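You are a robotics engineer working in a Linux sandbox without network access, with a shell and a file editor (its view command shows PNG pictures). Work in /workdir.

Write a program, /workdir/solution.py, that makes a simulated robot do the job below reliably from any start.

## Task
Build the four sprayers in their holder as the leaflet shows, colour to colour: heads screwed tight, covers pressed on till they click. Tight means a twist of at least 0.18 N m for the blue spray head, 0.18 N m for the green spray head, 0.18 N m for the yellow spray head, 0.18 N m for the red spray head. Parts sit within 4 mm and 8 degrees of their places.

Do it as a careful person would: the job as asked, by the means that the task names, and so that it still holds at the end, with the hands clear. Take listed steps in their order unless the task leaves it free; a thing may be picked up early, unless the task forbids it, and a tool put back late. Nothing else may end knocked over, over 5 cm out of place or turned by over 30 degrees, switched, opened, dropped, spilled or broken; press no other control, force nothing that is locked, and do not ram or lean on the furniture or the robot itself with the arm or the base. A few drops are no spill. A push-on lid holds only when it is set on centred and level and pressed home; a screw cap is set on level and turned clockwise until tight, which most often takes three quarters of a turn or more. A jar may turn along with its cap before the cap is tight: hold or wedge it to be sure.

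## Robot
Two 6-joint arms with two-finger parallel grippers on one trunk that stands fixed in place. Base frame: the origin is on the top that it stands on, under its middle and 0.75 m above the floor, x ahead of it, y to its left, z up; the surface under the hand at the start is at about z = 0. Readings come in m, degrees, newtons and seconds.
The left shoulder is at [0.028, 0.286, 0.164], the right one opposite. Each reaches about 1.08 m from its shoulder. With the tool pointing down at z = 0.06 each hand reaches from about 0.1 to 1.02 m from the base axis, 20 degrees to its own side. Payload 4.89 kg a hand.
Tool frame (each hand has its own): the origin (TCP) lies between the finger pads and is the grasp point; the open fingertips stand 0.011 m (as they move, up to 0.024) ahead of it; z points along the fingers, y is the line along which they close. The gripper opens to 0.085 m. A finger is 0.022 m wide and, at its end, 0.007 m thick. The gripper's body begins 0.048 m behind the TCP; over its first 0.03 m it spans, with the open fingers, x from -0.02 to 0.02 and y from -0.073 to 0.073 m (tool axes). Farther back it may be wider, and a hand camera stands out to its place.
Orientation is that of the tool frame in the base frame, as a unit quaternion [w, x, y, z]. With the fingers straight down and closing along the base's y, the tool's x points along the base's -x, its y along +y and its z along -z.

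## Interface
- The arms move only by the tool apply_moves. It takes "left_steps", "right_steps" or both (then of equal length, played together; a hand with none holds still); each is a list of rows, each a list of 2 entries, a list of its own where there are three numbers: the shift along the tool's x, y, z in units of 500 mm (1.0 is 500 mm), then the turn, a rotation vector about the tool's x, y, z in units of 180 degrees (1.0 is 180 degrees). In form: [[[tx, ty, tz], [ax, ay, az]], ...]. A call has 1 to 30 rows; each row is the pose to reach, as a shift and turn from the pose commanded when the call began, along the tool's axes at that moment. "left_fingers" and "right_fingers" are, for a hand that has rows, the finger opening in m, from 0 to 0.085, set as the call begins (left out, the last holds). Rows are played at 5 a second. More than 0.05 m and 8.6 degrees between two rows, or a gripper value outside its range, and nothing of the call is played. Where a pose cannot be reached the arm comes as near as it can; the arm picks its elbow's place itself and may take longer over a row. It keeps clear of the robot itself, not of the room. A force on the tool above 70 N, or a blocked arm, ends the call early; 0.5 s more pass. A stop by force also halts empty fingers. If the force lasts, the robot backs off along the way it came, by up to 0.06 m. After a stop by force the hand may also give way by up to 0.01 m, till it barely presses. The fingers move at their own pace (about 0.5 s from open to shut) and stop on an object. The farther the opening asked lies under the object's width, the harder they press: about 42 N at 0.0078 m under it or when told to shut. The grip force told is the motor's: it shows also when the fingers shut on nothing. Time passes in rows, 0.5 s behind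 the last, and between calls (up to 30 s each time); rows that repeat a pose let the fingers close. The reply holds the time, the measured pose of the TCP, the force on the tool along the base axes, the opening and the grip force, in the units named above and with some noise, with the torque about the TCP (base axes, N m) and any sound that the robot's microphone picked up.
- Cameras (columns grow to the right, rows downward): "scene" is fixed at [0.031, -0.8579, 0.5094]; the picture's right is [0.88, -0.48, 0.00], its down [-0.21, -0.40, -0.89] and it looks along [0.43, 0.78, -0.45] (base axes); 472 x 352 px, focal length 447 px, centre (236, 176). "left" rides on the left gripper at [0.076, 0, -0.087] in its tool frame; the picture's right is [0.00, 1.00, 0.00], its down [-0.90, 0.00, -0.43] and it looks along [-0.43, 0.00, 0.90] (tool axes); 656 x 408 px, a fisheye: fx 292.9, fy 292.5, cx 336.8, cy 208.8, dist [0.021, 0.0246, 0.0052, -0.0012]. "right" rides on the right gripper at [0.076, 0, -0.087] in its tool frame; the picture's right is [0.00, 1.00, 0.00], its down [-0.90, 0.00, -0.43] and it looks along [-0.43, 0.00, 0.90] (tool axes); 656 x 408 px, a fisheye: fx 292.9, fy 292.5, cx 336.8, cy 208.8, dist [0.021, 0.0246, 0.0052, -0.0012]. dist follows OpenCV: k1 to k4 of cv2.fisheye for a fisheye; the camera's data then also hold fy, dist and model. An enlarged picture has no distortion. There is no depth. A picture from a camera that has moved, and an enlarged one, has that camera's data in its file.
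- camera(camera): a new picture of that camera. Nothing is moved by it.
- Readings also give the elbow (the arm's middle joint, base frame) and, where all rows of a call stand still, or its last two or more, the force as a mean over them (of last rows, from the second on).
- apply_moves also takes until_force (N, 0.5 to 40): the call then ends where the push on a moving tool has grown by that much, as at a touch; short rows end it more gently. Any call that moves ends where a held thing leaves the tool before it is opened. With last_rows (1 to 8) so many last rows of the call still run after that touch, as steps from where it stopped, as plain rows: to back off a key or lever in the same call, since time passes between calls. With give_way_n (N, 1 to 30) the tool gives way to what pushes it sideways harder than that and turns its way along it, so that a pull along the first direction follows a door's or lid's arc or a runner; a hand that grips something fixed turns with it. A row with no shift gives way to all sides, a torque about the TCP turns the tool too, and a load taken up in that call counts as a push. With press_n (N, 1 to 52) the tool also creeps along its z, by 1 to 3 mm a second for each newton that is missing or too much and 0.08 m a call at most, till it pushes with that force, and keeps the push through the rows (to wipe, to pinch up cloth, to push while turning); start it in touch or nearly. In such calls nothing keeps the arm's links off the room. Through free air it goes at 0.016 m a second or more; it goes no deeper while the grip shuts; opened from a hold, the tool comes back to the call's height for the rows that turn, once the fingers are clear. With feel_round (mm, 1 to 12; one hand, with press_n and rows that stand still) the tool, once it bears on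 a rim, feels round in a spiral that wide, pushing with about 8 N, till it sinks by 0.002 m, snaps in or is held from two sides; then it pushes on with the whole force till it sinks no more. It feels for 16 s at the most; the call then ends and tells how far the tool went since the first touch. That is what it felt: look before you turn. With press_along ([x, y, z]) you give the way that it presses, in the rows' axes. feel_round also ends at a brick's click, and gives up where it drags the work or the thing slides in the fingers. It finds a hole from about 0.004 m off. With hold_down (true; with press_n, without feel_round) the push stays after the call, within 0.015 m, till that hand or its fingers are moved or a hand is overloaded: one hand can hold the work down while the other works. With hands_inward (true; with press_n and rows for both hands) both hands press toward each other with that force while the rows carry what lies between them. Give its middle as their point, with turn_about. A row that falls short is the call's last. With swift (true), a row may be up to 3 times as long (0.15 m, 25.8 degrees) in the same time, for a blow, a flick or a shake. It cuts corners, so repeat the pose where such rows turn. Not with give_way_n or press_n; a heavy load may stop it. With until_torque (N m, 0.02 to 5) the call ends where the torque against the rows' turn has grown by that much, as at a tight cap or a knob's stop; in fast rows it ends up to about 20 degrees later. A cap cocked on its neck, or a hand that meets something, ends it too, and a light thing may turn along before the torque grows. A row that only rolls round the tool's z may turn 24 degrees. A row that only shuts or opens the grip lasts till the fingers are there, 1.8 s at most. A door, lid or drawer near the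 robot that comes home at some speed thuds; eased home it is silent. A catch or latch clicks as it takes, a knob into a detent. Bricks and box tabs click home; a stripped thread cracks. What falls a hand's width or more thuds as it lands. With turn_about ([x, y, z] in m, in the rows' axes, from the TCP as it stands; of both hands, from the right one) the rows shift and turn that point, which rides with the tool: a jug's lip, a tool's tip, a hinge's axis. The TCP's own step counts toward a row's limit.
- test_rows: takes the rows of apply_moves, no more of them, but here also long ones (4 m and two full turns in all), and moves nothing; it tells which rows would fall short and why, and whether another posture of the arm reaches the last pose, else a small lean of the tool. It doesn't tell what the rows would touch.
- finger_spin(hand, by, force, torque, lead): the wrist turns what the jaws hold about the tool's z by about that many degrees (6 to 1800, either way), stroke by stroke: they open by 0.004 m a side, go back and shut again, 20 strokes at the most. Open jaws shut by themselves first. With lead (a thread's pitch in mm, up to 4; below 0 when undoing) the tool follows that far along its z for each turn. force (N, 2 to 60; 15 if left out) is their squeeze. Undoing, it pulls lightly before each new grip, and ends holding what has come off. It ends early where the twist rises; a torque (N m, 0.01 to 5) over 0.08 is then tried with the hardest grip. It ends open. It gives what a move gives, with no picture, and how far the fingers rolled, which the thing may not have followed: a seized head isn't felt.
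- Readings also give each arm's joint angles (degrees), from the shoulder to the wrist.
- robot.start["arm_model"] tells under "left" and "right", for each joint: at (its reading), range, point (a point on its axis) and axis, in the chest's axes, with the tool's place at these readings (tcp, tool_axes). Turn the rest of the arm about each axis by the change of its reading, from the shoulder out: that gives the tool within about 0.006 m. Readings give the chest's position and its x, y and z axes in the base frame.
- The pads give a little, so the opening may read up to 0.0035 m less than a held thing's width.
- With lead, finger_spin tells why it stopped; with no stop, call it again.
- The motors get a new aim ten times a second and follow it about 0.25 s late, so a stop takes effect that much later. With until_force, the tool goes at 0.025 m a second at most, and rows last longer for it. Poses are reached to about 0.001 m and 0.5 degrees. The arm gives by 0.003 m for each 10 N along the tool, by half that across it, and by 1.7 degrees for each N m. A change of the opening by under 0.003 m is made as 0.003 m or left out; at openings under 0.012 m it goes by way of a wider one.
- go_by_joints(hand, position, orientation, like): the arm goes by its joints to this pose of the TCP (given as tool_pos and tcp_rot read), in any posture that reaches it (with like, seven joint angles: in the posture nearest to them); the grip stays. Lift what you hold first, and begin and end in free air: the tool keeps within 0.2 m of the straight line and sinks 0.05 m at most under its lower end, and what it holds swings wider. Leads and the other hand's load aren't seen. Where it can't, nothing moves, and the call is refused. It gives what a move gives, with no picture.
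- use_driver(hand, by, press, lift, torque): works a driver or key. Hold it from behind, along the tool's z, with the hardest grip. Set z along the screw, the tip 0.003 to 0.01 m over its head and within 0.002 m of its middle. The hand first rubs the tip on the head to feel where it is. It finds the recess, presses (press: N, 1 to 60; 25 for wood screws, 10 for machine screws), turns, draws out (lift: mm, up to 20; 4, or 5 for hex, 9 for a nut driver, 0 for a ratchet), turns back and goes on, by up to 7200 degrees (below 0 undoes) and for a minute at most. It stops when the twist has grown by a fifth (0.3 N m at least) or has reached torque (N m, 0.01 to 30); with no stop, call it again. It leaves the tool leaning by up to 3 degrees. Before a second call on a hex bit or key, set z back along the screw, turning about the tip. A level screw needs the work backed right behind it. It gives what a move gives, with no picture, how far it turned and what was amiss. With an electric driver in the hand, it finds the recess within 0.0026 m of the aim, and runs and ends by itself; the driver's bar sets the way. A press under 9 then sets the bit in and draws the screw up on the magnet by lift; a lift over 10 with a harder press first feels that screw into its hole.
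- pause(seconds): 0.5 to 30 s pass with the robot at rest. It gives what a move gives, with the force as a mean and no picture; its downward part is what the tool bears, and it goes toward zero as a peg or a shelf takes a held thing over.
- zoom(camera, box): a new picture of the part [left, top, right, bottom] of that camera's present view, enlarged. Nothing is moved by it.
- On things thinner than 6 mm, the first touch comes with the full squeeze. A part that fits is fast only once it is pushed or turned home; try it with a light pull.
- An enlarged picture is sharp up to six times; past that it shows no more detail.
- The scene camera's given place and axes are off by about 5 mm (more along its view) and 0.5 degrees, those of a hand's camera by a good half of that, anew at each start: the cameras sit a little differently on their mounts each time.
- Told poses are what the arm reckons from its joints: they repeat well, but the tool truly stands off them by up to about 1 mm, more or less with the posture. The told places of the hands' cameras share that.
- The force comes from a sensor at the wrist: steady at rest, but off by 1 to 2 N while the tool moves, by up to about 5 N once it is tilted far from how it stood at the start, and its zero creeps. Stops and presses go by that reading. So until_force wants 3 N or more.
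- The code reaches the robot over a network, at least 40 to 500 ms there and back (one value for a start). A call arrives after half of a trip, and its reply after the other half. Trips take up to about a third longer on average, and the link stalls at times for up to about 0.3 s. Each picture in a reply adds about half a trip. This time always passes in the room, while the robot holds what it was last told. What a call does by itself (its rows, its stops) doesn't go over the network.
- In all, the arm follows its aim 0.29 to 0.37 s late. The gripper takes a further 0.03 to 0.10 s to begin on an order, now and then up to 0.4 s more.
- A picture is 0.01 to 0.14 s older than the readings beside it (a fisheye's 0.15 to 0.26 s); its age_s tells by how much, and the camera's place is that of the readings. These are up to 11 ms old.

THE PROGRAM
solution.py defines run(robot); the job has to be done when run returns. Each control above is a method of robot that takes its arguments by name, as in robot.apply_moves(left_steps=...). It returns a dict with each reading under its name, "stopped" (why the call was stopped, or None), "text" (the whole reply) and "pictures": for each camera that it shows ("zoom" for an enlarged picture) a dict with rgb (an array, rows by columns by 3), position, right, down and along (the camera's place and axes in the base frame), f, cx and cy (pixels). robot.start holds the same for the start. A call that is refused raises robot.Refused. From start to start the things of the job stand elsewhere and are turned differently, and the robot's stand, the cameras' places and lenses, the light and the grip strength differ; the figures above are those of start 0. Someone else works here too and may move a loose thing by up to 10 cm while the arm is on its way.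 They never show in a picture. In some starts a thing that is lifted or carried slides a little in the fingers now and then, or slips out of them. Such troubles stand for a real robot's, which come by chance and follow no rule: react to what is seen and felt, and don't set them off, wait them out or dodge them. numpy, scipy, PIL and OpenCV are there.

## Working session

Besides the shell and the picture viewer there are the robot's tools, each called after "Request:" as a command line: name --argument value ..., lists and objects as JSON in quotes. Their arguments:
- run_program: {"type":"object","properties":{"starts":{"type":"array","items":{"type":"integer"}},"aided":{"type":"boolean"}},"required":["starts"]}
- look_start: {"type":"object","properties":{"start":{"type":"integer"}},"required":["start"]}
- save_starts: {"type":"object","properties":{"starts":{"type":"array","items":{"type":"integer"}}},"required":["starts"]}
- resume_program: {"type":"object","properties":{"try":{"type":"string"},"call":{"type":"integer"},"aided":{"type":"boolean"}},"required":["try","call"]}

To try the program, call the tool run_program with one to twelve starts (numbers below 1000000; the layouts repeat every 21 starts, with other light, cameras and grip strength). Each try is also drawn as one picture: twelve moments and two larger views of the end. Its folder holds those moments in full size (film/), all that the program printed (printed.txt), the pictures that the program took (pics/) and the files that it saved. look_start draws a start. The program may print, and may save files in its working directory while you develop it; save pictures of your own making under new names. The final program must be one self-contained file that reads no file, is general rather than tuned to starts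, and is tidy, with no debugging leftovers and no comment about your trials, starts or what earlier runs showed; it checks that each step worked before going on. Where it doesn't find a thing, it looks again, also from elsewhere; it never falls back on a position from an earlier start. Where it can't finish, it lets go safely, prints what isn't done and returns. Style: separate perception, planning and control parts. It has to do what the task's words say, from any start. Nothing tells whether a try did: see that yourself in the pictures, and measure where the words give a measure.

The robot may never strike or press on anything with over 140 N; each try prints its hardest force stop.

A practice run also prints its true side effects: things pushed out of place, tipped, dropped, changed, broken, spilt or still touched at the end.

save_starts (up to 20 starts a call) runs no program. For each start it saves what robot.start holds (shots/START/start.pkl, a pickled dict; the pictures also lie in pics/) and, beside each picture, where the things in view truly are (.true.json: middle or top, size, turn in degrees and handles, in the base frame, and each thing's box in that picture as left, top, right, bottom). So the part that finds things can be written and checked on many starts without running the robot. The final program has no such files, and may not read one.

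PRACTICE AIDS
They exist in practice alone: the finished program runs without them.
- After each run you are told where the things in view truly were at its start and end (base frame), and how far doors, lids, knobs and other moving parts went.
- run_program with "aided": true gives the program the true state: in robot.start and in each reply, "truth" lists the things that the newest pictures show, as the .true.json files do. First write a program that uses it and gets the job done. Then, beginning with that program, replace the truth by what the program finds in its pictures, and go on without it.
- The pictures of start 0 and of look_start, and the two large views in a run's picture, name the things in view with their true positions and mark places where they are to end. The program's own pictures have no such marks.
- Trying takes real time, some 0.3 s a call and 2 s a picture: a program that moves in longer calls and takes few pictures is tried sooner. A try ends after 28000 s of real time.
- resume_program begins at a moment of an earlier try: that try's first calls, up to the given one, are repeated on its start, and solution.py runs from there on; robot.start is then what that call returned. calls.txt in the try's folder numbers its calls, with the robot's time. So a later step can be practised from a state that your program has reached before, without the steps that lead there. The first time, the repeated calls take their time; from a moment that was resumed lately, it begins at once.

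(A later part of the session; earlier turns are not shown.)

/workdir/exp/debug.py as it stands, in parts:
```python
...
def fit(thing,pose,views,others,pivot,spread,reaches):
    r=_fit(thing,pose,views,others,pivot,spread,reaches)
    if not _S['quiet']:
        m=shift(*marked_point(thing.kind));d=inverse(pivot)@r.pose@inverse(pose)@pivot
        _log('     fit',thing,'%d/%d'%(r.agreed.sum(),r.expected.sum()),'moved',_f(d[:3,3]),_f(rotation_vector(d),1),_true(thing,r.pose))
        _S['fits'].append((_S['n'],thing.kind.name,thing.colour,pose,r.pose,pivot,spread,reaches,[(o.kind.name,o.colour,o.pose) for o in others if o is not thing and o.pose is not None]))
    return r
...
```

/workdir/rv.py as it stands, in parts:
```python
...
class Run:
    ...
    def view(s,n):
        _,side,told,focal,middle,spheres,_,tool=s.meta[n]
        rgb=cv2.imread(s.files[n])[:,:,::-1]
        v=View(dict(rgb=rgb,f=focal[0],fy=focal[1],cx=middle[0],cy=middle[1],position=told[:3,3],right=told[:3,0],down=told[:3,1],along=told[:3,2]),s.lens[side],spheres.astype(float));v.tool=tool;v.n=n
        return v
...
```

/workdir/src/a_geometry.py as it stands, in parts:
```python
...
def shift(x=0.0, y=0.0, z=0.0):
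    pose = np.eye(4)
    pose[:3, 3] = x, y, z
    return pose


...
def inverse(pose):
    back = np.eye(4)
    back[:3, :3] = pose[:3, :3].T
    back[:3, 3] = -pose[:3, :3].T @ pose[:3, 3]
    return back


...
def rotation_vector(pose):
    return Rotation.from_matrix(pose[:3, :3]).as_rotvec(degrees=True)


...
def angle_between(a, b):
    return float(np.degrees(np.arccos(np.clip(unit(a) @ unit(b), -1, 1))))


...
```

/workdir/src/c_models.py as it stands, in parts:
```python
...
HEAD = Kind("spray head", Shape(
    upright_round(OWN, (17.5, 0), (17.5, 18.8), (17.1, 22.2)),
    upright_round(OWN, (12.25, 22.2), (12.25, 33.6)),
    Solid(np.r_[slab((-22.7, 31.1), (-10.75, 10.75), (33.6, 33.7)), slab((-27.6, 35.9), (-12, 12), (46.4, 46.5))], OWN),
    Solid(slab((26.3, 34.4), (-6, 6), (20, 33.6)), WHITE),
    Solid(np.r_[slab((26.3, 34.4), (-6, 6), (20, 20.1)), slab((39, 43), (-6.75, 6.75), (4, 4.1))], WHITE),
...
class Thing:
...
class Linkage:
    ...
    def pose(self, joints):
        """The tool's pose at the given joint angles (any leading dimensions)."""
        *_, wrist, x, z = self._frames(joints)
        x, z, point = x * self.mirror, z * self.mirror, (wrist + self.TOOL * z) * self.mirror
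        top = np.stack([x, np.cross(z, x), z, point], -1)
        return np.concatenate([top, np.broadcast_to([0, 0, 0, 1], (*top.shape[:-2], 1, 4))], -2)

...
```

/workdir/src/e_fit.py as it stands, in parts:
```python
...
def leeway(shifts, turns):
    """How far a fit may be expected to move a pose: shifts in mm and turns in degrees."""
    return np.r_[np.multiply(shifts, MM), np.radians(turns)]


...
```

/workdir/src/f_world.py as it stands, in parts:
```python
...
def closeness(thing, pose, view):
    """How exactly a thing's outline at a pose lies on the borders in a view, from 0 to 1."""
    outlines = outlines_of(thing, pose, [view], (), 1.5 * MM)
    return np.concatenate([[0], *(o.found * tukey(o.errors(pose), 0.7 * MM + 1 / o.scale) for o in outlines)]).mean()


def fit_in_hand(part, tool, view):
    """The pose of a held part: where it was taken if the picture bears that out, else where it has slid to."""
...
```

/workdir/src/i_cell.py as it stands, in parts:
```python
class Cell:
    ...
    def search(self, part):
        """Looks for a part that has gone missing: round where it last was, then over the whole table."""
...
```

```bash
cd /workdir; n=$(grep -n "^-- lowered green spray head False" runs/045_start59/log.txt | head -1 | cut -d: -f1); sed -n "$((n-32)),$((n+75))p" runs/045_start59/log.txt | cut -c1-165 | grep -v "^  #.* 2  \[" 
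```

```text
     off by [0.1 0.1 -2.0] 0.3 deg
  #319 zoom right
     fit green spray head 89/89 moved [-0.1 0.2 0.0] [0.0 0.0 -0.1] ERR [-0.1 0.2 -0.3] yaw -0.2 tilt 0.0/0
  #320 t679 r 4  [146.0 261.6 92.5] yaw 101.4 F [-0.5 -0.8 0.4] Tz 0.02 w 43.9 0 q -30   
  #321 zoom right
     fit green spray head 84/87 moved [-0.2 -0.1 0.0] [0.0 0.0 0.1] ERR [-0.3 0.1 -0.3] yaw -0.1 tilt 0.0/0
  #322 t680 r 1  [146.1 261.6 92.1] yaw 102.0 F [-0.6 -0.7 -0.1] Tz 0.03 w 43.9 0 q -30   
  #323 t683 r 8 force=5 [146.6 261.0 56.6] yaw 102.0 F [-0.5 0.2 0.1] Tz 0.03 w 43.9 0 q -31   
  #324 t685 r 1 fingers=0 [146.6 260.9 57.0] yaw 102.0 F [-0.3 -0.7 1.0] Tz 0.02 w 24.8 36 q -31   
  #326 t690 r 18  [274.7 -13.2 271.2] yaw 179.2 F [-0.4 0.0 -0.4] Tz 0.00 w 24.8 36 q -134   
  #327 zoom right
     fit green spray head 64/77 moved [0.9 -0.6 -0.1] [0.0 -0.5 -0.1] ERR [0.8 0.0 1.7] yaw 0.3 tilt 0.7/3
     fit green spray head 66/79 moved [-0.1 -0.6 0.8] [0.0 -2.5 -0.2] ERR [-0.5 0.1 0.4] yaw 0.3 tilt 2.7/3
     inhand green spray head [-0.1 -0.6 0.8] [0.0 -2.5 -0.2] close 0.67
  #328 zoom right
     fit green dip tube 59/59 moved [-0.4 0.7 -0.0] [-0.0 0.0 -0.1] ERR [-0.6 0.5 0.6] yaw 0.0 tilt 0.0/0
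  #329 t693 r 5  [344.0 -13.5 221.9] yaw 179.1 F [-0.4 -0.5 0.1] Tz 0.05 w 24.8 36 q -139   
  #330 t695 r 18 force=4 [344.2 -13.7 213.3] yaw 179.1 F [-0.5 0.1 0.2] Tz 0.00 w 24.8 36 q -139 row 6 (right hand): touch  
  #331 t696 r 3  [345.2 -13.6 221.6] yaw 179.1 F [0.4 -0.6 -0.1] Tz 0.00 w 24.8 36 q -139   
  #332 t698 r 18 force=4 [345.6 -14.1 213.0] yaw 179.1 F [-0.5 -0.5 1.0] Tz 0.03 w 24.8 36 q -139 row 6 (right hand): touch  
  #333 t700 r 3  [342.9 -13.8 222.4] yaw 179.1 F [-0.3 -0.6 -1.3] Tz 0.02 w 24.8 36 q -139   
  #334 t702 r 18 force=4 [342.6 -13.8 213.4] yaw 179.1 F [0.2 -0.4 0.3] Tz 0.01 w 24.8 36 q -139 row 7 (right hand): touch  
  #335 t703 r 3  [344.6 -14.7 221.5] yaw 178.6 F [0.2 -0.4 0.2] Tz 0.01 w 24.8 36 q -138   
  #336 t705 r 18 force=4 [344.7 -15.2 213.6] yaw 179.1 F [-0.1 -0.3 0.0] Tz 0.02 w 24.8 36 q -139 row 6 (right hand): touch  
  #337 t707 r 3  [344.2 -13.0 221.3] yaw 179.1 F [0.8 -0.9 -0.5] Tz 0.01 w 24.8 36 q -139   
  #338 t709 r 18 force=4 [344.4 -12.9 213.3] yaw 179.1 F [-0.3 -1.0 1.3] Tz 0.03 w 24.8 36 q -139 row 6 (right hand): touch  
  #339 t710 r 3  [343.2 -15.3 221.5] yaw 179.1 F [-0.1 0.5 -0.1] Tz 0.00 w 24.8 35 q -139   
  #340 t712 r 18 force=4 [343.4 -15.1 211.7] yaw 178.6 F [0.1 -0.6 0.7] Tz 0.02 w 24.8 36 q -138 row 7 (right hand): touch  
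  #341 t714 r 3  [342.8 -13.1 221.5] yaw 178.6 F [-0.5 -0.8 -0.3] Tz 0.02 w 24.8 36 q -138   
  #342 t716 r 18 force=4 [343.0 -13.1 213.4] yaw 179.1 F [-0.5 -0.8 0.0] Tz 0.02 w 24.8 36 q -139 row 6 (right hand): touch  
-- lowered green spray head False calls 15 at [-0.6 1.0 60.0] seat [-0.4 0.7 0.0]
  #344 t718 r 3  [274.4 -13.1 271.9] yaw 179.1 F [0.3 -0.5 0.0] Tz -0.01 w 24.8 36 q -133   
  #345 zoom right
     fit green spray head 64/77 moved [0.0 0.4 -0.2] [0.0 -0.1 -0.1] ERR [0.5 -0.2 0.8] yaw 0.4 tilt 0.3/3
     fit green spray head 65/78 moved [0.1 0.4 -0.3] [0.0 0.1 -0.1] ERR [0.6 -0.2 0.9] yaw 0.3 tilt 0.2/3
     inhand green spray head [0.0 0.4 -0.2] [0.0 -0.1 -0.1] close 0.66
  #346 zoom right
     fit green dip tube 59/59 moved [0.2 -0.3 -0.0] [-0.0 0.0 0.0] ERR [-0.5 0.2 0.6] yaw 0.0 tilt 0.0/0
  #347 t721 r 5  [343.6 -13.5 221.7] yaw 178.7 F [-0.4 -0.8 0.4] Tz 0.01 w 24.8 36 q -138   
  #348 t723 r 18 force=4 [344.0 -13.9 212.9] yaw 178.7 F [-0.3 0.0 1.1] Tz 0.00 w 24.8 36 q -138 row 7 (right hand): touch  
  #349 t724 r 3  [344.9 -13.7 221.1] yaw 178.7 F [-0.2 -0.8 -0.4] Tz 0.00 w 24.8 36 q -138   
  #350 t726 r 18 force=4 [344.9 -13.4 213.0] yaw 178.7 F [0.7 -0.4 0.9] Tz 0.02 w 24.8 36 q -138 row 7 (right hand): touch  
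  #351 t728 r 3  [342.9 -13.9 221.0] yaw 178.7 F [0.6 -0.7 0.0] Tz 0.00 w 24.8 36 q -138   
  #352 t730 r 18 force=4 [343.2 -13.8 212.6] yaw 178.7 F [-0.4 -1.0 1.2] Tz 0.02 w 24.8 36 q -138 row 7 (right hand): touch  
  #353 t732 r 3  [344.3 -14.9 221.0] yaw 178.7 F [-0.4 -0.1 -0.4] Tz 0.01 w 24.8 36 q -139   
  #354 t733 r 18 force=4 [344.4 -14.7 213.3] yaw 178.7 F [-0.6 -0.4 1.1] Tz 0.03 w 24.8 36 q -139 row 6 (right hand): touch  
  #355 t735 r 3  [344.1 -12.8 221.3] yaw 178.7 F [-0.1 -0.2 0.1] Tz 0.01 w 24.8 36 q -138   
  #356 t737 r 18 force=4 [344.6 -12.7 213.6] yaw 178.7 F [0.0 -1.0 0.2] Tz 0.02 w 24.8 35 q -138 row 6 (right hand): touch  
  #357 t738 r 3  [343.3 -15.1 221.2] yaw 178.7 F [-0.7 0.5 -0.5] Tz 0.00 w 24.8 36 q -138   
  #358 t740 r 18 force=4 [343.5 -14.8 211.9] yaw 178.7 F [-0.3 -0.6 1.1] Tz 0.04 w 24.8 36 q -138 row 7 (right hand): touch  
  #359 t742 r 3  [343.2 -13.1 221.1] yaw 178.7 F [-0.4 -0.6 -0.2] Tz 0.01 w 24.8 36 q -138   
  #360 t744 r 18 force=4 [343.5 -12.7 212.8] yaw 178.7 F [0.3 -0.4 0.3] Tz 0.01 w 24.8 36 q -138 row 6 (right hand): touch  
  #361 t745 r 3  [345.6 -14.6 222.2] yaw 178.7 F [-0.1 -0.4 0.0] Tz 0.01 w 24.8 36 q -139   
  #362 t747 r 18 force=4 [345.9 -14.4 212.8] yaw 178.7 F [-0.2 -0.5 1.4] Tz 0.02 w 24.8 36 q -139 row 7 (right hand): touch  
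  #363 t749 r 3  [346.2 -12.7 220.7] yaw 178.7 F [-0.4 -0.8 -0.3] Tz 0.00 w 24.8 36 q -138   
  #364 t751 r 18 force=4 [345.7 -12.8 213.2] yaw 178.7 F [-0.7 -1.3 2.9] Tz 0.02 w 24.8 36 q -138 row 6 (right hand): touch  
  #365 t752 r 3  [341.5 -15.2 221.5] yaw 178.7 F [0.4 -0.6 -0.6] Tz 0.00 w 24.8 36 q -138   
  #366 t754 r 18 force=4 [341.7 -15.4 212.5] yaw 178.7 F [-0.1 -0.7 0.9] Tz 0.01 w 24.8 36 q -139 row 6 (right hand): touch  
  #367 t755 r 3  [341.6 -13.1 221.2] yaw 178.7 F [-0.2 -1.0 0.2] Tz 0.02 w 24.8 36 q -138   
  #368 t758 r 18 force=4 [341.9 -13.0 212.7] yaw 178.7 F [-0.9 0.1 0.6] Tz 0.01 w 24.8 36 q -138 row 7 (right hand): touch  
  #369 t759 r 3  [345.7 -13.4 221.6] yaw 178.7 F [0.2 -0.5 0.1] Tz 0.01 w 24.8 36 q -139   
  #370 t761 r 18 force=4 [346.1 -13.9 213.4] yaw 178.7 F [0.3 -0.8 0.5] Tz -0.01 w 24.8 36 q -139 row 6 (right hand): touch  
  #371 t762 r 3  [341.8 -13.9 221.1] yaw 178.7 F [0.0 -1.0 0.1] Tz 0.01 w 24.8 36 q -138   
  #372 t764 r 18 force=4 [341.5 -13.8 212.8] yaw 178.7 F [0.1 -0.7 0.1] Tz 0.00 w 24.8 36 q -138 row 7 (right hand): touch  
  #373 t766 r 3  [343.4 -15.6 221.3] yaw 178.7 F [-0.4 -0.5 -0.5] Tz 0.01 w 24.8 36 q -139   
  #374 t768 r 18 force=4 [343.9 -16.1 211.5] yaw 178.7 F [-0.2 -0.7 1.5] Tz 0.02 w 24.8 36 q -139 row 7 (right hand): touch  
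  #375 t769 r 3  [343.3 -12.3 221.8] yaw 178.7 F [-0.3 -0.7 0.5] Tz 0.01 w 24.8 35 q -138   
  #376 t771 r 18 force=4 [344.1 -11.8 212.9] yaw 178.7 F [0.1 -0.2 1.1] Tz 0.02 w 24.8 36 q -138 row 7 (right hand): touch  
  #377 t773 r 3  [345.1 -16.0 221.5] yaw 178.7 F [0.3 -0.2 0.1] Tz 0.00 w 24.8 36 q -139   
  #378 t775 r 18 force=4 [345.2 -15.8 212.7] yaw 178.7 F [0.2 -0.4 0.7] Tz 0.03 w 24.8 36 q -139 row 6 (right hand): touch  
  #379 t776 r 3  [344.3 -11.9 221.2] yaw 179.2 F [0.6 -0.4 -0.3] Tz 0.01 w 24.8 36 q -139   
  #380 t778 r 18 force=4 [345.1 -11.8 212.7] yaw 179.2 F [0.4 -0.7 0.4] Tz 0.03 w 24.8 36 q -139 row 7 (right hand): touch  
  #381 t780 r 3  [343.0 -16.4 221.8] yaw 179.2 F [0.5 -0.1 -0.1] Tz 0.01 w 24.8 36 q -139   
  #382 t783 r 18 force=4 [343.1 -15.8 199.4] yaw 178.7 F [0.0 -0.4 1.0] Tz 0.02 w 24.8 36 q -139 row 14 (right hand): touch  
-- lowered green spray head True calls 36 at [-1.2 -2.1 7.5] seat [-0.3 0.4 0.0]
  #383 t788 r 21 torque=0.3 [344.9 -14.8 197.6] yaw 14.0 F [1.5 1.6 4.2] Tz 0.06 w 24.8 36 q 24   
  #384 t792 r 18 torque=0.3 [343.8 -17.1 196.2] yaw -129.6 F [1.7 -0.7 8.0] Tz 0.05 w 24.8 36 q 169   
  #385 t794 r 1  [343.4 -16.5 196.3] yaw -129.7 F [2.4 -2.0 0.9] Tz 0.02 w 24.8 36 q 169   
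  #386 t795 r 1 fingers=0.044 [343.5 -16.5 196.3] yaw -129.7 F [0.1 -0.7 0.6] Tz 0.00 w 43.9 0 q 168   
  #387 t800 r 23  [344.2 -15.0 232.3] yaw 34.7 F [0.7 -0.3 0.1] Tz 0.01 w 43.9 0 q 4   
  #389 t804 r 8 force=4 [343.7 -15.0 196.4] yaw 50.4 F [0.6 -0.3 0.6] Tz 0.02 w 43.9 0 q -11   
  #390 t805 r 1 fingers=0 [344.0 -14.9 196.6] yaw 50.4 F [0.5 -0.4 0.3] Tz 0.03 w 24.8 36 q -11   
  #391 t810 r 21 torque=0.3 [343.7 -16.3 195.6] yaw -114.3 F [1.7 0.3 6.9] Tz 0.03 w 24.8 36 q 153   
  #392 t811 r 1  [343.4 -16.1 195.6] yaw -114.9 F [2.3 -0.3 2.9] Tz 0.03 w 24.8 36 q 153   
  #393 t812 r 1 fingers=0.044 [343.4 -16.0 194.3] yaw -114.7 F [0.1 -0.9 0.8] Tz 0.02 w 43.9 0 q 153   
  #394 t818 r 23  [343.9 -15.0 230.4] yaw 49.8 F [0.8 -0.6 -0.4] Tz 0.00 w 43.9 0 q -10   
  #396 t821 r 8 force=4 [343.8 -15.5 194.8] yaw 65.5 F [-0.5 -0.3 0.2] Tz 0.02 w 43.9 0 q -26   
  #397 t823 r 1 fingers=0 [343.8 -15.5 195.2] yaw 65.5 F [-0.2 -0.6 0.1] Tz 0.03 w 24.8 36 q -26   
  #398 t825 r 4 torque=0.3 [344.3 -15.5 194.9] yaw 34.0 F [-0.5 -1.0 4.9] Tz 0.05 w 24.8 36 q 5   
  #399 t826 r 4 torque=0.3 [344.5 -15.5 194.8] yaw 21.9 F [-0.3 -0.6 5.7] Tz 0.04 w 24.8 36 q 17   
  #400 t828 r 4 torque=0.3 [344.5 -15.4 194.7] yaw 10.1 F [-1.2 -0.7 4.8] Tz 0.05 w 24.8 35 q 28   
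  #401 t830 r 4 torque=0.3 [344.5 -15.5 194.7] yaw -2.1 F [-0.2 0.4 4.4] Tz 0.05 w 24.8 35 q 40   
  #402 t831 r 4 torque=0.3 [344.4 -15.2 194.5] yaw -14.1 F [-0.5 -0.3 4.3] Tz 0.04 w 24.8 36 q 52   
  #403 t833 r 4 torque=0.3 [344.1 -15.9 194.5] yaw -25.9 F [0.0 0.7 5.4] Tz 0.04 w 24.8 35 q 64   
  #405 t838 r 18 torque=0.3 [344.8 -15.3 192.5] yaw -130.1 F [1.8 1.3 14.2] Tz 0.05 w 24.8 36 q 169   
  #406 t840 r 3  [343.5 -16.1 193.5] yaw -130.2 F [1.5 0.5 0.4] Tz 0.10 w 24.8 36 q 169   
  #407 t841 r 1 fingers=0.044 [343.0 -17.0 193.7] yaw -130.1 F [-0.2 -0.3 0.4] Tz 0.01 w 43.9 0 q 169   
  #408 t846 r 23  [343.8 -15.6 229.7] yaw 33.9 F [0.2 -0.4 -0.2] Tz 0.00 w 43.9 0 q 5   
  #410 t850 r 8 force=4 [342.7 -15.3 194.0] yaw 49.7 F [0.1 -0.6 0.4] Tz 0.02 w 43.9 0 q -10   
  #411 t851 r 1 fingers=0 [343.1 -15.2 194.5] yaw 49.7 F [1.0 -0.8 1.1] Tz 0.03 w 24.8 36 q -10   
  #412 t852 r 3  [343.9 -15.2 193.7] yaw 49.7 F [0.3 -2.8 19.2] Tz 0.03 w 24.8 35 q -10   
  #413 t857 r 20 torque=0.3 [344.7 -15.7 191.5] yaw -65.8 F [0.0 1.6 13.0] Tz 0.04 w 24.8 36 q 104   
```

```bash
cd /workdir; cat src/e_fit.py; grep -n "def probes" -A22 src/g2_transfer.py;  grep -n "def way_in" -A16 src/g*.py
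```

```text
def in_line(thing, pose, view, others):
    """The other things that may stand between a view's camera and a thing at a pose."""
    shape, eye = thing.kind.shape, view.pose[:3, 3]
    sight = unit(carry(pose, shape.centre) - eye)
    return [other for other in others if other is not thing and other.pose is not None
            and np.linalg.norm(np.cross(other.centre - eye, sight)) < other.kind.shape.radius + shape.radius]


def outlines_of(thing, pose, views, others, reach):
    """The thing's outlines at a pose, matched to the pictures."""
    outlines = [Outline(view, thing.kind.shape, pose, tone, in_line(thing, pose, view, others)).match(pose, reach)
                for view in views for tone in thing.tones]
    return [outline for outline in outlines if len(outline.points)]


def evidence(outline, pose, reach):
    """Slopes and errors of an outline's matches, scaled by how far they can be trusted."""
    errors = outline.errors(pose)
    noise = 0.15 * MM + 0.5 / outline.scale
    weights = (outline.found & (errors != 0)) * tukey(errors, reach + 2 * noise) * min(1, 40 / len(errors))
    trust = np.sqrt(weights) / noise
    return outline.slopes(pose) * trust[:, None], errors * trust


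def agreement(outline, pose):
    """How many points of an outline the picture bears out."""
    return int((outline.found & (np.abs(outline.errors(pose)) < 0.7 * MM + 1 / outline.scale)).sum())


def leeway(shifts, turns):
    """How far a fit may be expected to move a pose: shifts in mm and turns in degrees."""
    return np.r_[np.multiply(shifts, MM), np.radians(turns)]


ON_SEAT = leeway((2, 2, 0.01), (0.01, 0.01, 3))   # of a part that is fitted

Fit = namedtuple("Fit", "pose agreed expected")


def fit(thing, pose, views, others, pivot, spread, reaches):
    """Fits a thing's outline to the pictures by moving it, within the spread, in the axes of the pivot."""
    first, moved, outlines = pose, np.zeros(6), []
    for reach in np.multiply(reaches, MM):
        outlines = outlines_of(thing, pose, views, others, reach)
        for narrowing in (1.5, 0.8, 0.5) if outlines else ():
            slopes, errors = map(np.concatenate, zip(*(evidence(o, pose, narrowing * reach) for o in outlines)))
            slopes = slopes @ adjoint(inverse(pose) @ nudged(pivot, moved))
            moved += np.linalg.solve(slopes.T @ slopes + np.diag(spread ** -2), slopes.T @ errors - moved / spread ** 2)
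            pose = nudged(pivot, moved) @ inverse(pivot) @ first
    agreed, expected = np.zeros((2, len(views)), int)
    for outline in outlines:
        agreed[views.index(outline.view)] += agreement(outline, pose)
        expected[views.index(outline.view)] += len(outline.points)
    return Fit(pose, agreed, expected)


def table_colour(views):
    """The usual colour of the middle of the table in some views of one camera."""
    grid = np.stack(np.meshgrid(np.linspace(0.1, 0.42, 30), np.linspace(-0.4, 0.4, 60), 0), -1).reshape(-1, 3)
    samples = []
    for view in views:
        pixels = view.project(grid)
        column, row = pixels[view.shows(pixels)].astype(int).T
        samples.append(log_colour(view.rgb[row, column]))
    samples = np.concatenate(samples)
    return np.median(samples[samples[:, 1] > np.percentile(samples[:, 1], 40)], axis=0)


def spot_holder(views):
    """A rough pose of the holder from patches that lie as its colour strips do, or None."""
    guesses = []
    for view in views:
        marks = [(k, view.on_level(middle, 0.039)) for k, colour in enumerate(COLOURS)
                 for middle, _ in patches(view.mask(colour), 100)]
        for (i, a), (j, b) in itertools.combinations(marks, 2):
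            if i < j and abs(np.linalg.norm(b - a) - (j - i) * POCKET_PITCH) < 6 * MM:
                pose = shift(*a) @ turn(Z, np.degrees(np.arctan2(*(b - a)[1::-1])))
                guesses.append(pose @ shift(*-HOLDER.shape.solids[2 + i].centre))
    ends = np.array([carry(pose, [0.2 * X, -0.2 * X]) for pose in guesses])
    votes = [(np.linalg.norm(ends - pair, axis=2).max(1) < 0.015).sum() for pair in ends]
    return guesses[np.argmax(votes)] if max(votes, default=0) >= 5 else None


def calibrate(lens, views, holder, others=()):
    """Finds how a camera truly sits on its hand, together with the holder's pose, from the colour strips."""
    spread = np.r_[leeway((4, 4, 4), (0.6, 0.6, 0.6)), leeway((50, 50, 0.01), (0.001, 0.001, 10))]
    for reach in np.array([9, 6, 3, 1.5, 1.5]) * MM:
        outlines = outlines_of(holder, holder.pose, views, others, reach)
        for narrowing in (1.5, 0.8, 0.5):
            rows, errors = [], []
            for outline in outlines:
                slopes, error = evidence(outline, holder.pose, narrowing * reach)
                rows.append(np.c_[-slopes @ adjoint(inverse(holder.pose) @ outline.view.pose), slopes])
                errors.append(error)
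            rows, errors = np.concatenate(rows), np.concatenate(errors)
            moved = np.r_[lens.correction[:3, 3], np.radians(rotation_vector(lens.correction)), np.zeros(6)]
            step = np.linalg.solve(rows.T @ rows + np.diag(spread ** -2), rows.T @ errors - moved / spread ** 2)
            lens.correction, holder.pose = nudged(lens.correction, step[:6]), nudged(holder.pose, step[6:])
    return sum(agreement(outline, holder.pose) for outline in outlines) / sum(len(outline.points) for outline in outlines)
132:def probes(kind, tool, rings):
133-    """Offsets from a seat at which to try a part, likeliest first: it is less sure along the fingers' flats than across."""
134-    grid = [(i + j / 2, j * np.sqrt(0.75)) for i, j in itertools.product(range(-2 * rings, 2 * rings + 1), repeat=2)]
135-    grid = sorted(grid, key=lambda point: np.hypot(point[0], 1.4 * point[1]))[:3 * rings * (rings + 1) + 1]
136-    across = unit(tool[:3, 1] * [1, 1, 0])
137-    return kind.play * np.array(grid) @ [np.cross(across, Z), across]
138-
139-
140-def way_in(kind, seat, offset, end):
141-    """A part's poses on its way down to a height over its seat, close together where it may touch."""
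142-    heights = [kind.entry + 0.01]
143-    while heights[-1] > end:
144-        near = min(abs(heights[-1] - level) for level in (kind.entry, kind.bears)) < 6 * MM
145-        heights.append(heights[-1] - (1.5 if near else 4.5) * MM)
146-    # A tube that hangs askew is guided by the neck once its tip is in, so the hand comes back to the middle.
147-    shares = np.minimum(np.divide(heights, kind.entry - 0.02), 1) if kind is TUBE else np.ones(len(heights))
148-    return [shift(*offset * share + height * Z) @ seat for height, share in zip(heights, shares)]
149-
150-
151-def plan_release(world, linkages, linkage, part, grip):
152-    """The way to lay a part that is in the hand on a free spot, or None."""
153-    space = Workspace(world, linkages, linkage, (part,))
154-    for goals in layouts(part.kind, free_spots(world, part)):
src/g2_transfer.py:140:def way_in(kind, seat, offset, end):
src/g2_transfer.py-141-    """A part's poses on its way down to a height over its seat, close together where it may touch."""
src/g2_transfer.py-142-    heights = [kind.entry + 0.01]
src/g2_transfer.py-143-    while heights[-1] > end:
src/g2_transfer.py-144-        near = min(abs(heights[-1] - level) for level in (kind.entry, kind.bears)) < 6 * MM
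src/g2_transfer.py-145-        heights.append(heights[-1] - (1.5 if near else 4.5) * MM)
src/g2_transfer.py-146-    # A tube that hangs askew is guided by the neck once its tip is in, so the hand comes back to the middle.
src/g2_transfer.py-147-    shares = np.minimum(np.divide(heights, kind.entry - 0.02), 1) if kind is TUBE else np.ones(len(heights))
src/g2_transfer.py-148-    return [shift(*offset * share + height * Z) @ seat for height, share in zip(heights, shares)]
src/g2_transfer.py-149-
src/g2_transfer.py-150-
src/g2_transfer.py-151-def plan_release(world, linkages, linkage, part, grip):
src/g2_transfer.py-152-    """The way to lay a part that is in the hand on a free spot, or None."""
src/g2_transfer.py-153-    space = Workspace(world, linkages, linkage, (part,))
src/g2_transfer.py-154-    for goals in layouts(part.kind, free_spots(world, part)):
src/g2_transfer.py-155-        ends = np.array(goals).reshape(-1, 4, 4) @ grip.tool
src/g2_transfer.py-156-        costs = space.effort(ends)
```

```bash
cd /workdir; grep -n "^def \|^class \|    def " src/f_world.py; grep -n "def fit_in_hand" -B14 -A22 src/f_world.py; cat rv.py; grep -n "def draw" -A22 dev.py; grep -h "inhand .* spray head" runs/045_start*/log.txt | awk '{print $NF}' | sort -n | tr '\n' ' '
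```

```text
3:def paint(canvas, view, shape, pose, tone, corner=(0, 0), scale=1.0):
7:    def polygon(points):
10:    def fill(outline, value):
25:def marked_point(kind):
31:def guesses(thing, view, pixel, level, count=3):
66:def streaks(view):
77:def fallen_tube(view, ends, views):
98:def nearest_twin(kind, pose, reference):
106:def misfit(kind, pose, reference):
112:def share(result):
116:def support(result):
122:def shown_area(thing, pose, view, others):
139:def best_views(thing, pose, views, others, count=5):
145:def level_under(point, things):
155:def nozzle_first(pose, views):
167:def settle(thing, pose, views, others, reaches=(7, 3.5, 1.5)):
185:def closeness(thing, pose, view):
191:def fit_in_hand(part, tool, view):
202:class World:
205:    def __init__(self, fixtures=()):
213:    def known(self):
217:    def loose(self):
221:    def missing(self):
224:    def fitted(self, kind, colour):
228:    def seat(self, kind, colour):
234:    def expect_tubes(self):
240:    def find_on_post(self, part, views):
247:    def find_on_seat(self, part, views):
266:    def unexplained(self, view, tone):
284:    def detect(self, views, wanted):
308:    def _find_fallen(self, tube, views):
319:    def _explain(self, things, seed_view, pixel, views):
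334:    def _vacant(self, kind, pose):
340:    def refit(self, thing, views, spread=None, reaches=(5, 2.5, 1.2)):
354:    def review(self, views, near, radius):
362:    def find_leaflet(self, views):
364:        def on_sheet(lines):
386:    def find_wall(self, views):
177-    if 0.25 < share(flat) < 0.92 and kind.pinches and len(views) > 1:
178-        leaning = fit(thing, pose, views, others, pivot, leeway((10, 10, 6), (10, 10, 15)), (6, *reaches[-2:]))
179-        leans = np.linalg.norm(leaning.pose[2, :3] - flat.pose[2, :3]) > np.radians(2.5)
180-        if leans and share(leaning) > share(flat) + 0.08 and carry(leaning.pose, kind.shape.corners)[:, 2].min() > -3 * MM:
181-            return leaning
182-    return flat
183-
184-
185-def closeness(thing, pose, view):
186-    """How exactly a thing's outline at a pose lies on the borders in a view, from 0 to 1."""
187-    outlines = outlines_of(thing, pose, [view], (), 1.5 * MM)
188-    return np.concatenate([[0], *(o.found * tukey(o.errors(pose), 0.7 * MM + 1 / o.scale) for o in outlines)]).mean()
189-
190-
191:def fit_in_hand(part, tool, view):
192-    """The pose of a held part: where it was taken if the picture bears that out, else where it has slid to."""
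193-    pivot = tool @ shift(z=0.018)
194-    kept = fit(part, part.pose, [view], (), pivot, leeway((1.5, 0.7, 0.3), (0.01, 0.3, 0.5)), (4, 2, 1.2, 0.8))
195-    if part.kind is TUBE or kept.expected.sum() < 20:
196-        return kept.pose
197-    slid = fit(part, part.pose, [view], (), pivot, leeway((2, 0.7, 4), (0.01, 5, 0.5)), (9, 6, 3, 1.5, 0.8))
198-    best = slid if closeness(part, slid.pose, view) > closeness(part, kept.pose, view) + 0.1 else kept
199-    return best.pose if share(best) > 0.35 else None
200-
201-
202-class World:
203-    """What is known of the things on the table."""
204-
205-    def __init__(self, fixtures=()):
206-        self.fixtures = fixtures
207-        self.holder, self.rack, self.stand, self.leaflet = map(Thing, (HOLDER, RACK, STAND, LEAFLET))
208-        self.parts = [Thing(kind, "" if kind is TUBE else colour) for kind in STEPS for colour in COLOURS]
209-        self.wall = 0.53    # no part of an arm may go farther to the left
210-        self.shunned = []   # arms with tool poses at which they have had trouble
211-
212-    @property
213-    def known(self):
from dev import *
KINDS={k.name:k for k in (HOLDER,RACK,STAND,LEAFLET,*STEPS)}
class Run:
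    def __init__(s,name):
        s.dir='/workdir/runs/'+name;s.d=pickle.load(open(s.dir+'/debug.pkl','rb'));s.meta={v[0]:v for v in s.d['views']}
        s.lens={};s.files=dict(zip(s.meta,sorted(glob.glob(s.dir+'/pics/*_zoom.png'),key=lambda p:int(os.path.basename(p).split('_')[0]))))
        for side,(c,t) in zip(('right','left','scene'),s.d['states'][0]['lens']):
            s.lens[side]=Lens();s.lens[side].correction,s.lens[side].table=c,t
    def view(s,n):
        _,side,told,focal,middle,spheres,_,tool=s.meta[n]
        rgb=cv2.imread(s.files[n])[:,:,::-1]
        v=View(dict(rgb=rgb,f=focal[0],fy=focal[1],cx=middle[0],cy=middle[1],position=told[:3,3],right=told[:3,0],down=told[:3,1],along=told[:3,2]),s.lens[side],spheres.astype(float));v.tool=tool;v.n=n
        return v
    def state(s,n): return [x for x in s.d['states'] if x['n']<=n][-1]
    def world(s,n):
        w=World();st=s.state(n);w.wall=st['wall']
        for t,x in zip((w.holder,w.rack,w.stand,w.leaflet,*w.parts),st['things']): t.pose,t.colour,t.fitted,t.last_seen=x[:4]
        return w
9:def draw(view,outs,pose,scale=1,im=None):
10-    im=cv2.resize(view.rgb,None,fx=scale,fy=scale,interpolation=cv2.INTER_CUBIC) if im is None else im
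11-    for o in outs:
12-        px=view.project(carry(pose,o.points))
13-        for p,t,f in zip(px,o.target,o.found):
14-            c=lambda a:tuple(((a+0.5)*scale*16-8).astype(int).tolist())
15-            cv2.circle(im,c(p),16,(255,0,255) if f else (255,255,255),-1,cv2.LINE_AA,4)
16-            if f: cv2.line(im,c(p),c(t),(0,255,255),1,cv2.LINE_AA,4)
17-    return im
18-def pv(v,o,u,w,ur,vr,res,**k):
19-    p=dict(rgb=v.rgb,position=v.pose[:3,3],right=v.pose[:3,0],down=v.pose[:3,1],along=v.pose[:3,2],f=v.focal[0],cx=v.middle[0],cy=v.middle[1])
20-    return plane_view(p,o,u,w,ur,vr,res,**k)
21-def survey(i):
22-    f=glob.glob(f'/workdir/runs/0[12][09]_start{i}/shots.pkl')[0];shots=pickle.load(open(f,'rb'))
23-    lens={s:Lens() for s in('left','right')};views={s:[View(p,lens[s],sp) for k,p,sp in shots if k==s] for s in lens};hs=[]
24-    for s in('right','left'):
25-        lens[s].table=table_colour(views[s]);h=Thing(HOLDER,pose=spot_holder(views[s]));calibrate(lens[s],views[s],h);hs.append(h)
26-    return views['right']+views['left'],hs[0]
27-def truth(i):
28-    pts={}
29-    for f in glob.glob(f'/workdir/shots/{i}/pics/*.true.json'):
30-        for t in json.load(open(f))['things']: pts[(t['name'],tuple(np.round(t['centre'],2)))]=t
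31-    return list(pts.values())
0.62 0.64 0.66 0.66 0.67 0.68 0.69 0.69 0.70 0.70 0.70 0.72 0.72 0.72 0.72 0.73 0.74 0.74 0.75 0.76 0.76 0.76 0.76 0.76 0.77 0.77 0.77 0.78 0.78 0.78 0.79 0.79 0.80 0.80 0.80 0.80 0.80 0.81 0.81 0.81 0.81 0.81 0.82 0.82 0.82 0.82 0.82 0.82 0.82 0.83 0.83 0.83 0.83 0.83 0.84 0.84 0.85 0.86 0.87 0.87 0.87 0.89 0.89 0.89 0.89 0.90 0.91 0.91 0.92 0.92 0.93 0.93 
```

```bash
cd /workdir; cat > t.py <<'E'
from rv import *
import re
for name in sorted(glob.glob('runs/045_start*')):
    name=name[5:];R=Run(name);L=open(R.dir+'/log.txt').read().split('\n')
    fits=R.d['fits']
    for i,l in enumerate(L):
        if 'inhand' in l and 'spray head' in l:
            n=int(re.search(r'#(\d+)',L[i-3]).group(1));tt=L[i-1].split('/')[-1]
            low=next((x for x in L[i:] if x.startswith('-- lowered') or x.startswith('-- pick')),'')
            if 'lowered' not in low: continue
            f=[x for x in fits if x[0]==n and x[1]=='spray head'][0]
            v=R.view(n);part=Thing(HEAD,f[2],f[3]);tool=v.tool
            p0=fit_in_hand(part,tool,v);pivot=tool@shift(z=0.018)
            r=fit(part,p0,[v],(),pivot,leeway((1.5,0.7,0.3),(3,0.3,0.5)),(3,2,1.2,0.8))
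            d=inverse(pivot)@r.pose@inverse(p0)@pivot
            print(name[9:],n,f[2][:3],'true tilt',tt,'est %.1f'%angle_between(p0[:3,2],Z),'close %.2f -> %.2f'%(closeness(part,p0,v),closeness(part,r.pose,v)),'roll %.1f'%rotation_vector(d)[0],'collar',np.round((r.pose-p0)[:2,3]*1000,1),'|',' '.join(low.split()[5:12]))
E
OMP_NUM_THREADS=1 python t.py
```

```text
26 224 yel true tilt 1 est 0.4 close 0.81 -> 0.78 roll 0.1 collar [-0.1 -0.1] | True calls 2 at [0.0 0.0 5.4]
26 288 gre true tilt 0 est 1.0 close 0.70 -> 0.75 roll -0.1 collar [ 0.3 -0.1] | True calls 2 at [0.0 0.0 5.8]
26 342 blu true tilt 0 est 0.1 close 0.90 -> 0.91 roll -0.2 collar [-0.1  0.1] | True calls 2 at [0.0 0.0 5.6]
26 438 red true tilt 72 moved [-0.3 -0.4 -0.8] [0.0 -0.5 0.0]  est 0.1 close 0.87 -> 0.88 roll 0.2 collar [ 0.  -0.1] | True calls 4 at [-1.2 0.0 5.6]
27 245 yel true tilt 82 moved [2.6 0.1 -2.1] [-0.0 -0.3 -0.1]  est 0.4 close 0.77 -> 0.80 roll -0.3 collar [-0.4  0.2] | True calls 10 at [-0.6 -1.0 6.6]
27 315 gre true tilt 0 est 0.3 close 0.84 -> 0.81 roll 0.1 collar [-0.1 -0.1] | True calls 10 at [-0.6 -1.0 5.4]
27 400 red true tilt 74 moved [1.9 -0.4 -0.6] [0.0 3.3 0.1]  est 3.4 close 0.89 -> 0.89 roll 0.0 collar [-0. -0.] | True calls 2 at [0.0 0.0 6.1]
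27 477 blu true tilt 0 est 0.4 close 0.92 -> 0.92 roll 0.1 collar [-0.1 -0.1] | True calls 2 at [-0.0 0.0 5.8]
29 229 red true tilt 75 moved [1.4 -0.3 -1.5] [-0.0 -0.1 -0.3]  est 0.2 close 0.86 -> 0.87 roll -0.3 collar [-0.2  0.2] | True calls 10 at [-0.6 -1.0 5.9]
29 299 yel true tilt 76 moved [0.7 0.8 -0.9] [-0.0 0.5 0.0]  est 0.1 close 0.78 -> 0.79 roll -0.3 collar [-0.1  0.3] | True calls 4 at [-1.2 0.0 5.7]
29 360 blu true tilt 0 est 0.3 close 0.92 -> 0.94 roll 0.3 collar [-0.1 -0.2] | True calls 2 at [0.0 0.0 5.9]
29 452 gre true tilt 0 est 0.9 close 0.83 -> 0.87 roll 0.0 collar [0.3 0. ] | True calls 2 at [0.0 0.0 6.2]
30 234 red true tilt 77 moved [-0.8 0.4 -0.2] [0.0 0.2 -0.4]  est 0.4 close 0.87 -> 0.86 roll 0.1 collar [-0.  -0.1] | True calls 4 at [-1.2 0.0 5.4]
30 295 yel true tilt 75 moved [0.8 0.5 -0.6] [0.0 0.4 -1.0]  est 0.3 close 0.80 -> 0.81 roll 0.4 collar [ 0.  -0.3] | True calls 4 at [-1.2 0.0 5.0]
30 358 gre true tilt 1 est 0.4 close 0.80 -> 0.84 roll -0.4 collar [0.1 0.3] | True calls 4 at [-1.2 0.0 5.4]
30 421 blu true tilt 1 est 0.3 close 0.68 -> 0.74 roll 0.7 collar [-0.4  0.6] | False calls 15 at [-0.6 1.0 60.0]
30 439 blu true tilt 1 est 0.2 close 0.70 -> 0.73 roll 0.9 collar [-0.4  0.8] | True calls 24 at [2.4 -0.0 6.9]
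33 237 red true tilt 75 moved [-0.2 0.5 -1.4] [-0.0 -0.8 -0.0]  est 0.9 close 0.80 -> 0.81 roll -0.1 collar [ 0.2 -0.1] | True calls 2 at [0.0 0.0 6.1]
33 292 yel true tilt 73 moved [0.1 0.5 -1.3] [0.0 -0.9 0.1]  est 0.8 close 0.74 -> 0.74 roll -0.0 collar [ 0.1 -0. ] | True calls 2 at [0.0 0.0 6.3]
33 364 gre true tilt 0 est 0.4 close 0.81 -> 0.82 roll -0.0 collar [-0.  0.] | True calls 4 at [-1.2 0.0 6.0]
33 454 blu true tilt 0 est 0.2 close 0.89 -> 0.90 roll 0.3 collar [-0.2 -0.3] | True calls 2 at [0.0 0.0 5.9]
49 248 red true tilt 83 moved [0.9 0.1 -1.6] [0.0 -0.2 0.2]  est 0.1 close 0.82 -> 0.82 roll 0.3 collar [-0.2 -0.2] | True calls 4 at [-1.2 0.0 5.5]
49 317 yel true tilt 83 moved [0.9 0.4 -1.2] [0.0 -0.2 -0.1]  est 0.4 close 0.77 -> 0.79 roll 0.2 collar [-0.2 -0.2] | True calls 4 at [-1.2 0.0 5.9]
49 382 gre true tilt 2 est 0.6 close 0.80 -> 0.87 roll 0.4 collar [-0.2 -0.3] | True calls 2 at [0.0 0.0 5.6]
49 442 blu true tilt 2 est 0.8 close 0.93 -> 0.94 roll 0.1 collar [-0.2 -0. ] | True calls 2 at [0.0 0.0 5.2]
55 239 red true tilt 82 moved [5.7 0.7 -5.3] [-0.0 -1.4 -0.3]  est 1.5 close 0.81 -> 0.82 roll -0.1 collar [-0.   0.1] | True calls 4 at [-1.2 0.0 10.0]
55 302 yel true tilt 78 moved [0.4 0.5 -0.5] [0.0 -0.3 -0.1]  est 0.2 close 0.75 -> 0.80 roll 0.3 collar [-0.  -0.2] | True calls 2 at [0.0 0.0 5.1]
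55 363 gre true tilt 1 est 1.2 close 0.76 -> 0.79 roll 0.7 collar [0.  0.7] | True calls 2 at [0.0 0.0 10.7]
55 416 blu true tilt 0 est 0.1 close 0.91 -> 0.93 roll 0.1 collar [-0.1 -0.1] | True calls 2 at [0.0 0.0 5.0]
56 273 gre true tilt 0 est 0.2 close 0.79 -> 0.79 roll -0.1 collar [-0.1  0.1] | True calls 10 at [-0.6 -1.0 5.7]
56 344 blu true tilt 0 est 0.3 close 0.89 -> 0.89 roll -0.0 collar [-0.2  0. ] | True calls 6 at [1.2 -0.0 5.2]
56 426 red true tilt 83 moved [1.4 -0.6 -0.1] [-0.0 0.1 0.1]  est 0.2 close 0.84 -> 0.85 roll -0.3 collar [0.1 0.2] | True calls 4 at [-1.2 0.0 6.3]
57 243 red true tilt 72 moved [-0.5 0.4 -1.9] [-0.0 -0.9 0.1]  est 0.7 close 0.81 -> 0.86 roll -0.6 collar [ 0.1 -0.5] | True calls 4 at [1.2 -0.0 6.2]
57 302 yel true tilt 74 moved [1.6 -0.4 0.4] [-0.0 -4.1 0.5]  est 4.2 close 0.62 -> 0.80 roll -4.4 collar [-0.  -4.2] | False calls 15 at [-0.6 1.0 60.0]
57 320 yel true tilt 78 moved [-0.5 0.2 0.1] [-0.0 -0.0 0.2]  est 0.1 close 0.64 -> 0.83 roll -4.2 collar [-0. -4.] | False calls 39 at [-1.2 2.1 60.0]
57 379 yel true tilt 79 moved [0.2 -0.4 -2.4] [0.0 -0.2 0.5]  est 0.3 close 0.78 -> 0.79 roll -0.0 collar [-0.3 -0. ] | True calls 2 at [0.0 0.0 6.0]
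57 441 gre true tilt 2 est 0.4 close 0.78 -> 0.82 roll 0.1 collar [0.6 0.1] | False calls 15 at [-0.6 1.0 60.0]
57 459 gre true tilt 2 est 0.3 close 0.77 -> 0.75 roll -0.1 collar [ 0.4 -0. ] | False calls 39 at [-1.2 2.1 60.0]
57 518 gre true tilt 0 est 0.7 close 0.80 -> 0.84 roll 0.1 collar [0.3 0.1] | True calls 2 at [0.0 0.0 6.6]
57 589 blu true tilt 0 est 0.4 close 0.89 -> 0.90 roll -0.1 collar [-0.4  0.1] | True calls 2 at [0.0 0.0 5.8]
58 229 blu true tilt 0 est 0.3 close 0.93 -> 0.95 roll -0.1 collar [-0.   0.1] | True calls 4 at [-1.2 0.0 5.5]
58 327 red true tilt 74 moved [0.2 0.4 -0.8] [0.0 -0.3 -0.0]  est 0.3 close 0.82 -> 0.82 roll 0.1 collar [0.1 0.1] | True calls 4 at [1.2 -0.0 5.3]
58 398 yel true tilt 78 moved [1.1 -0.5 -0.7] [-0.0 -0.3 -0.0]  est 0.3 close 0.82 -> 0.80 roll -0.1 collar [-0.1  0.1] | True calls 2 at [0.0 0.0 5.2]
58 476 gre true tilt 0 est 0.3 close 0.82 -> 0.82 roll 0.1 collar [-0.1 -0.1] | True calls 10 at [-0.6 -1.0 5.0]
59 230 red true tilt 71 moved [1.5 0.3 0.1] [0.0 3.0 0.3]  est 2.9 close 0.76 -> 0.93 roll 2.4 collar [ 0.2 -2.2] | False calls 15 at [0.6 -1.0 60.0]
59 248 red true tilt 73 moved [0.4 -0.2 0.0] [0.0 0.1 -0.0]  est 0.5 close 0.69 -> 0.87 roll 2.4 collar [ 0.3 -2.2] | True calls 16 at [-1.8 1.1 7.4]
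59 327 gre true tilt 3 est 2.7 close 0.67 -> 0.79 roll 2.9 collar [0.2 2.7] | False calls 15 at [-0.6 1.0 60.0]
59 345 gre true tilt 3 est 0.3 close 0.66 -> 0.80 roll 2.8 collar [0.3 2.6] | True calls 36 at [-1.2 -2.1 7.5]
59 461 yel true tilt 76 moved [0.7 -0.7 -1.3] [-0.0 -0.8 0.2]  est 0.6 close 0.69 -> 0.71 roll 0.1 collar [0.1 0.1] | True calls 2 at [0.0 0.0 6.1]
59 548 blu true tilt 0 est 0.6 close 0.76 -> 0.78 roll 0.3 collar [0.2 0.3] | True calls 14 at [-0.6 1.0 6.3]
60 226 red true tilt 70 moved [1.2 -0.1 -1.0] [-0.0 -0.2 -0.2]  est 0.3 close 0.82 -> 0.85 roll -0.2 collar [0.  0.2] | True calls 4 at [-1.2 0.0 5.4]
60 290 yel true tilt 75 moved [0.6 -0.2 -1.6] [-0.0 -0.8 0.0]  est 0.7 close 0.73 -> 0.78 roll -0.2 collar [ 0.1 -0.2] | True calls 6 at [-1.2 0.0 5.9]
60 350 gre true tilt 0 est 0.9 close 0.74 -> 0.78 roll 0.0 collar [ 0.1 -0. ] | True calls 2 at [0.0 0.0 5.8]
60 404 blu true tilt 0 est 0.3 close 0.83 -> 0.84 roll 0.5 collar [ 0.1 -0.3] | True calls 2 at [0.0 0.0 5.6]
```

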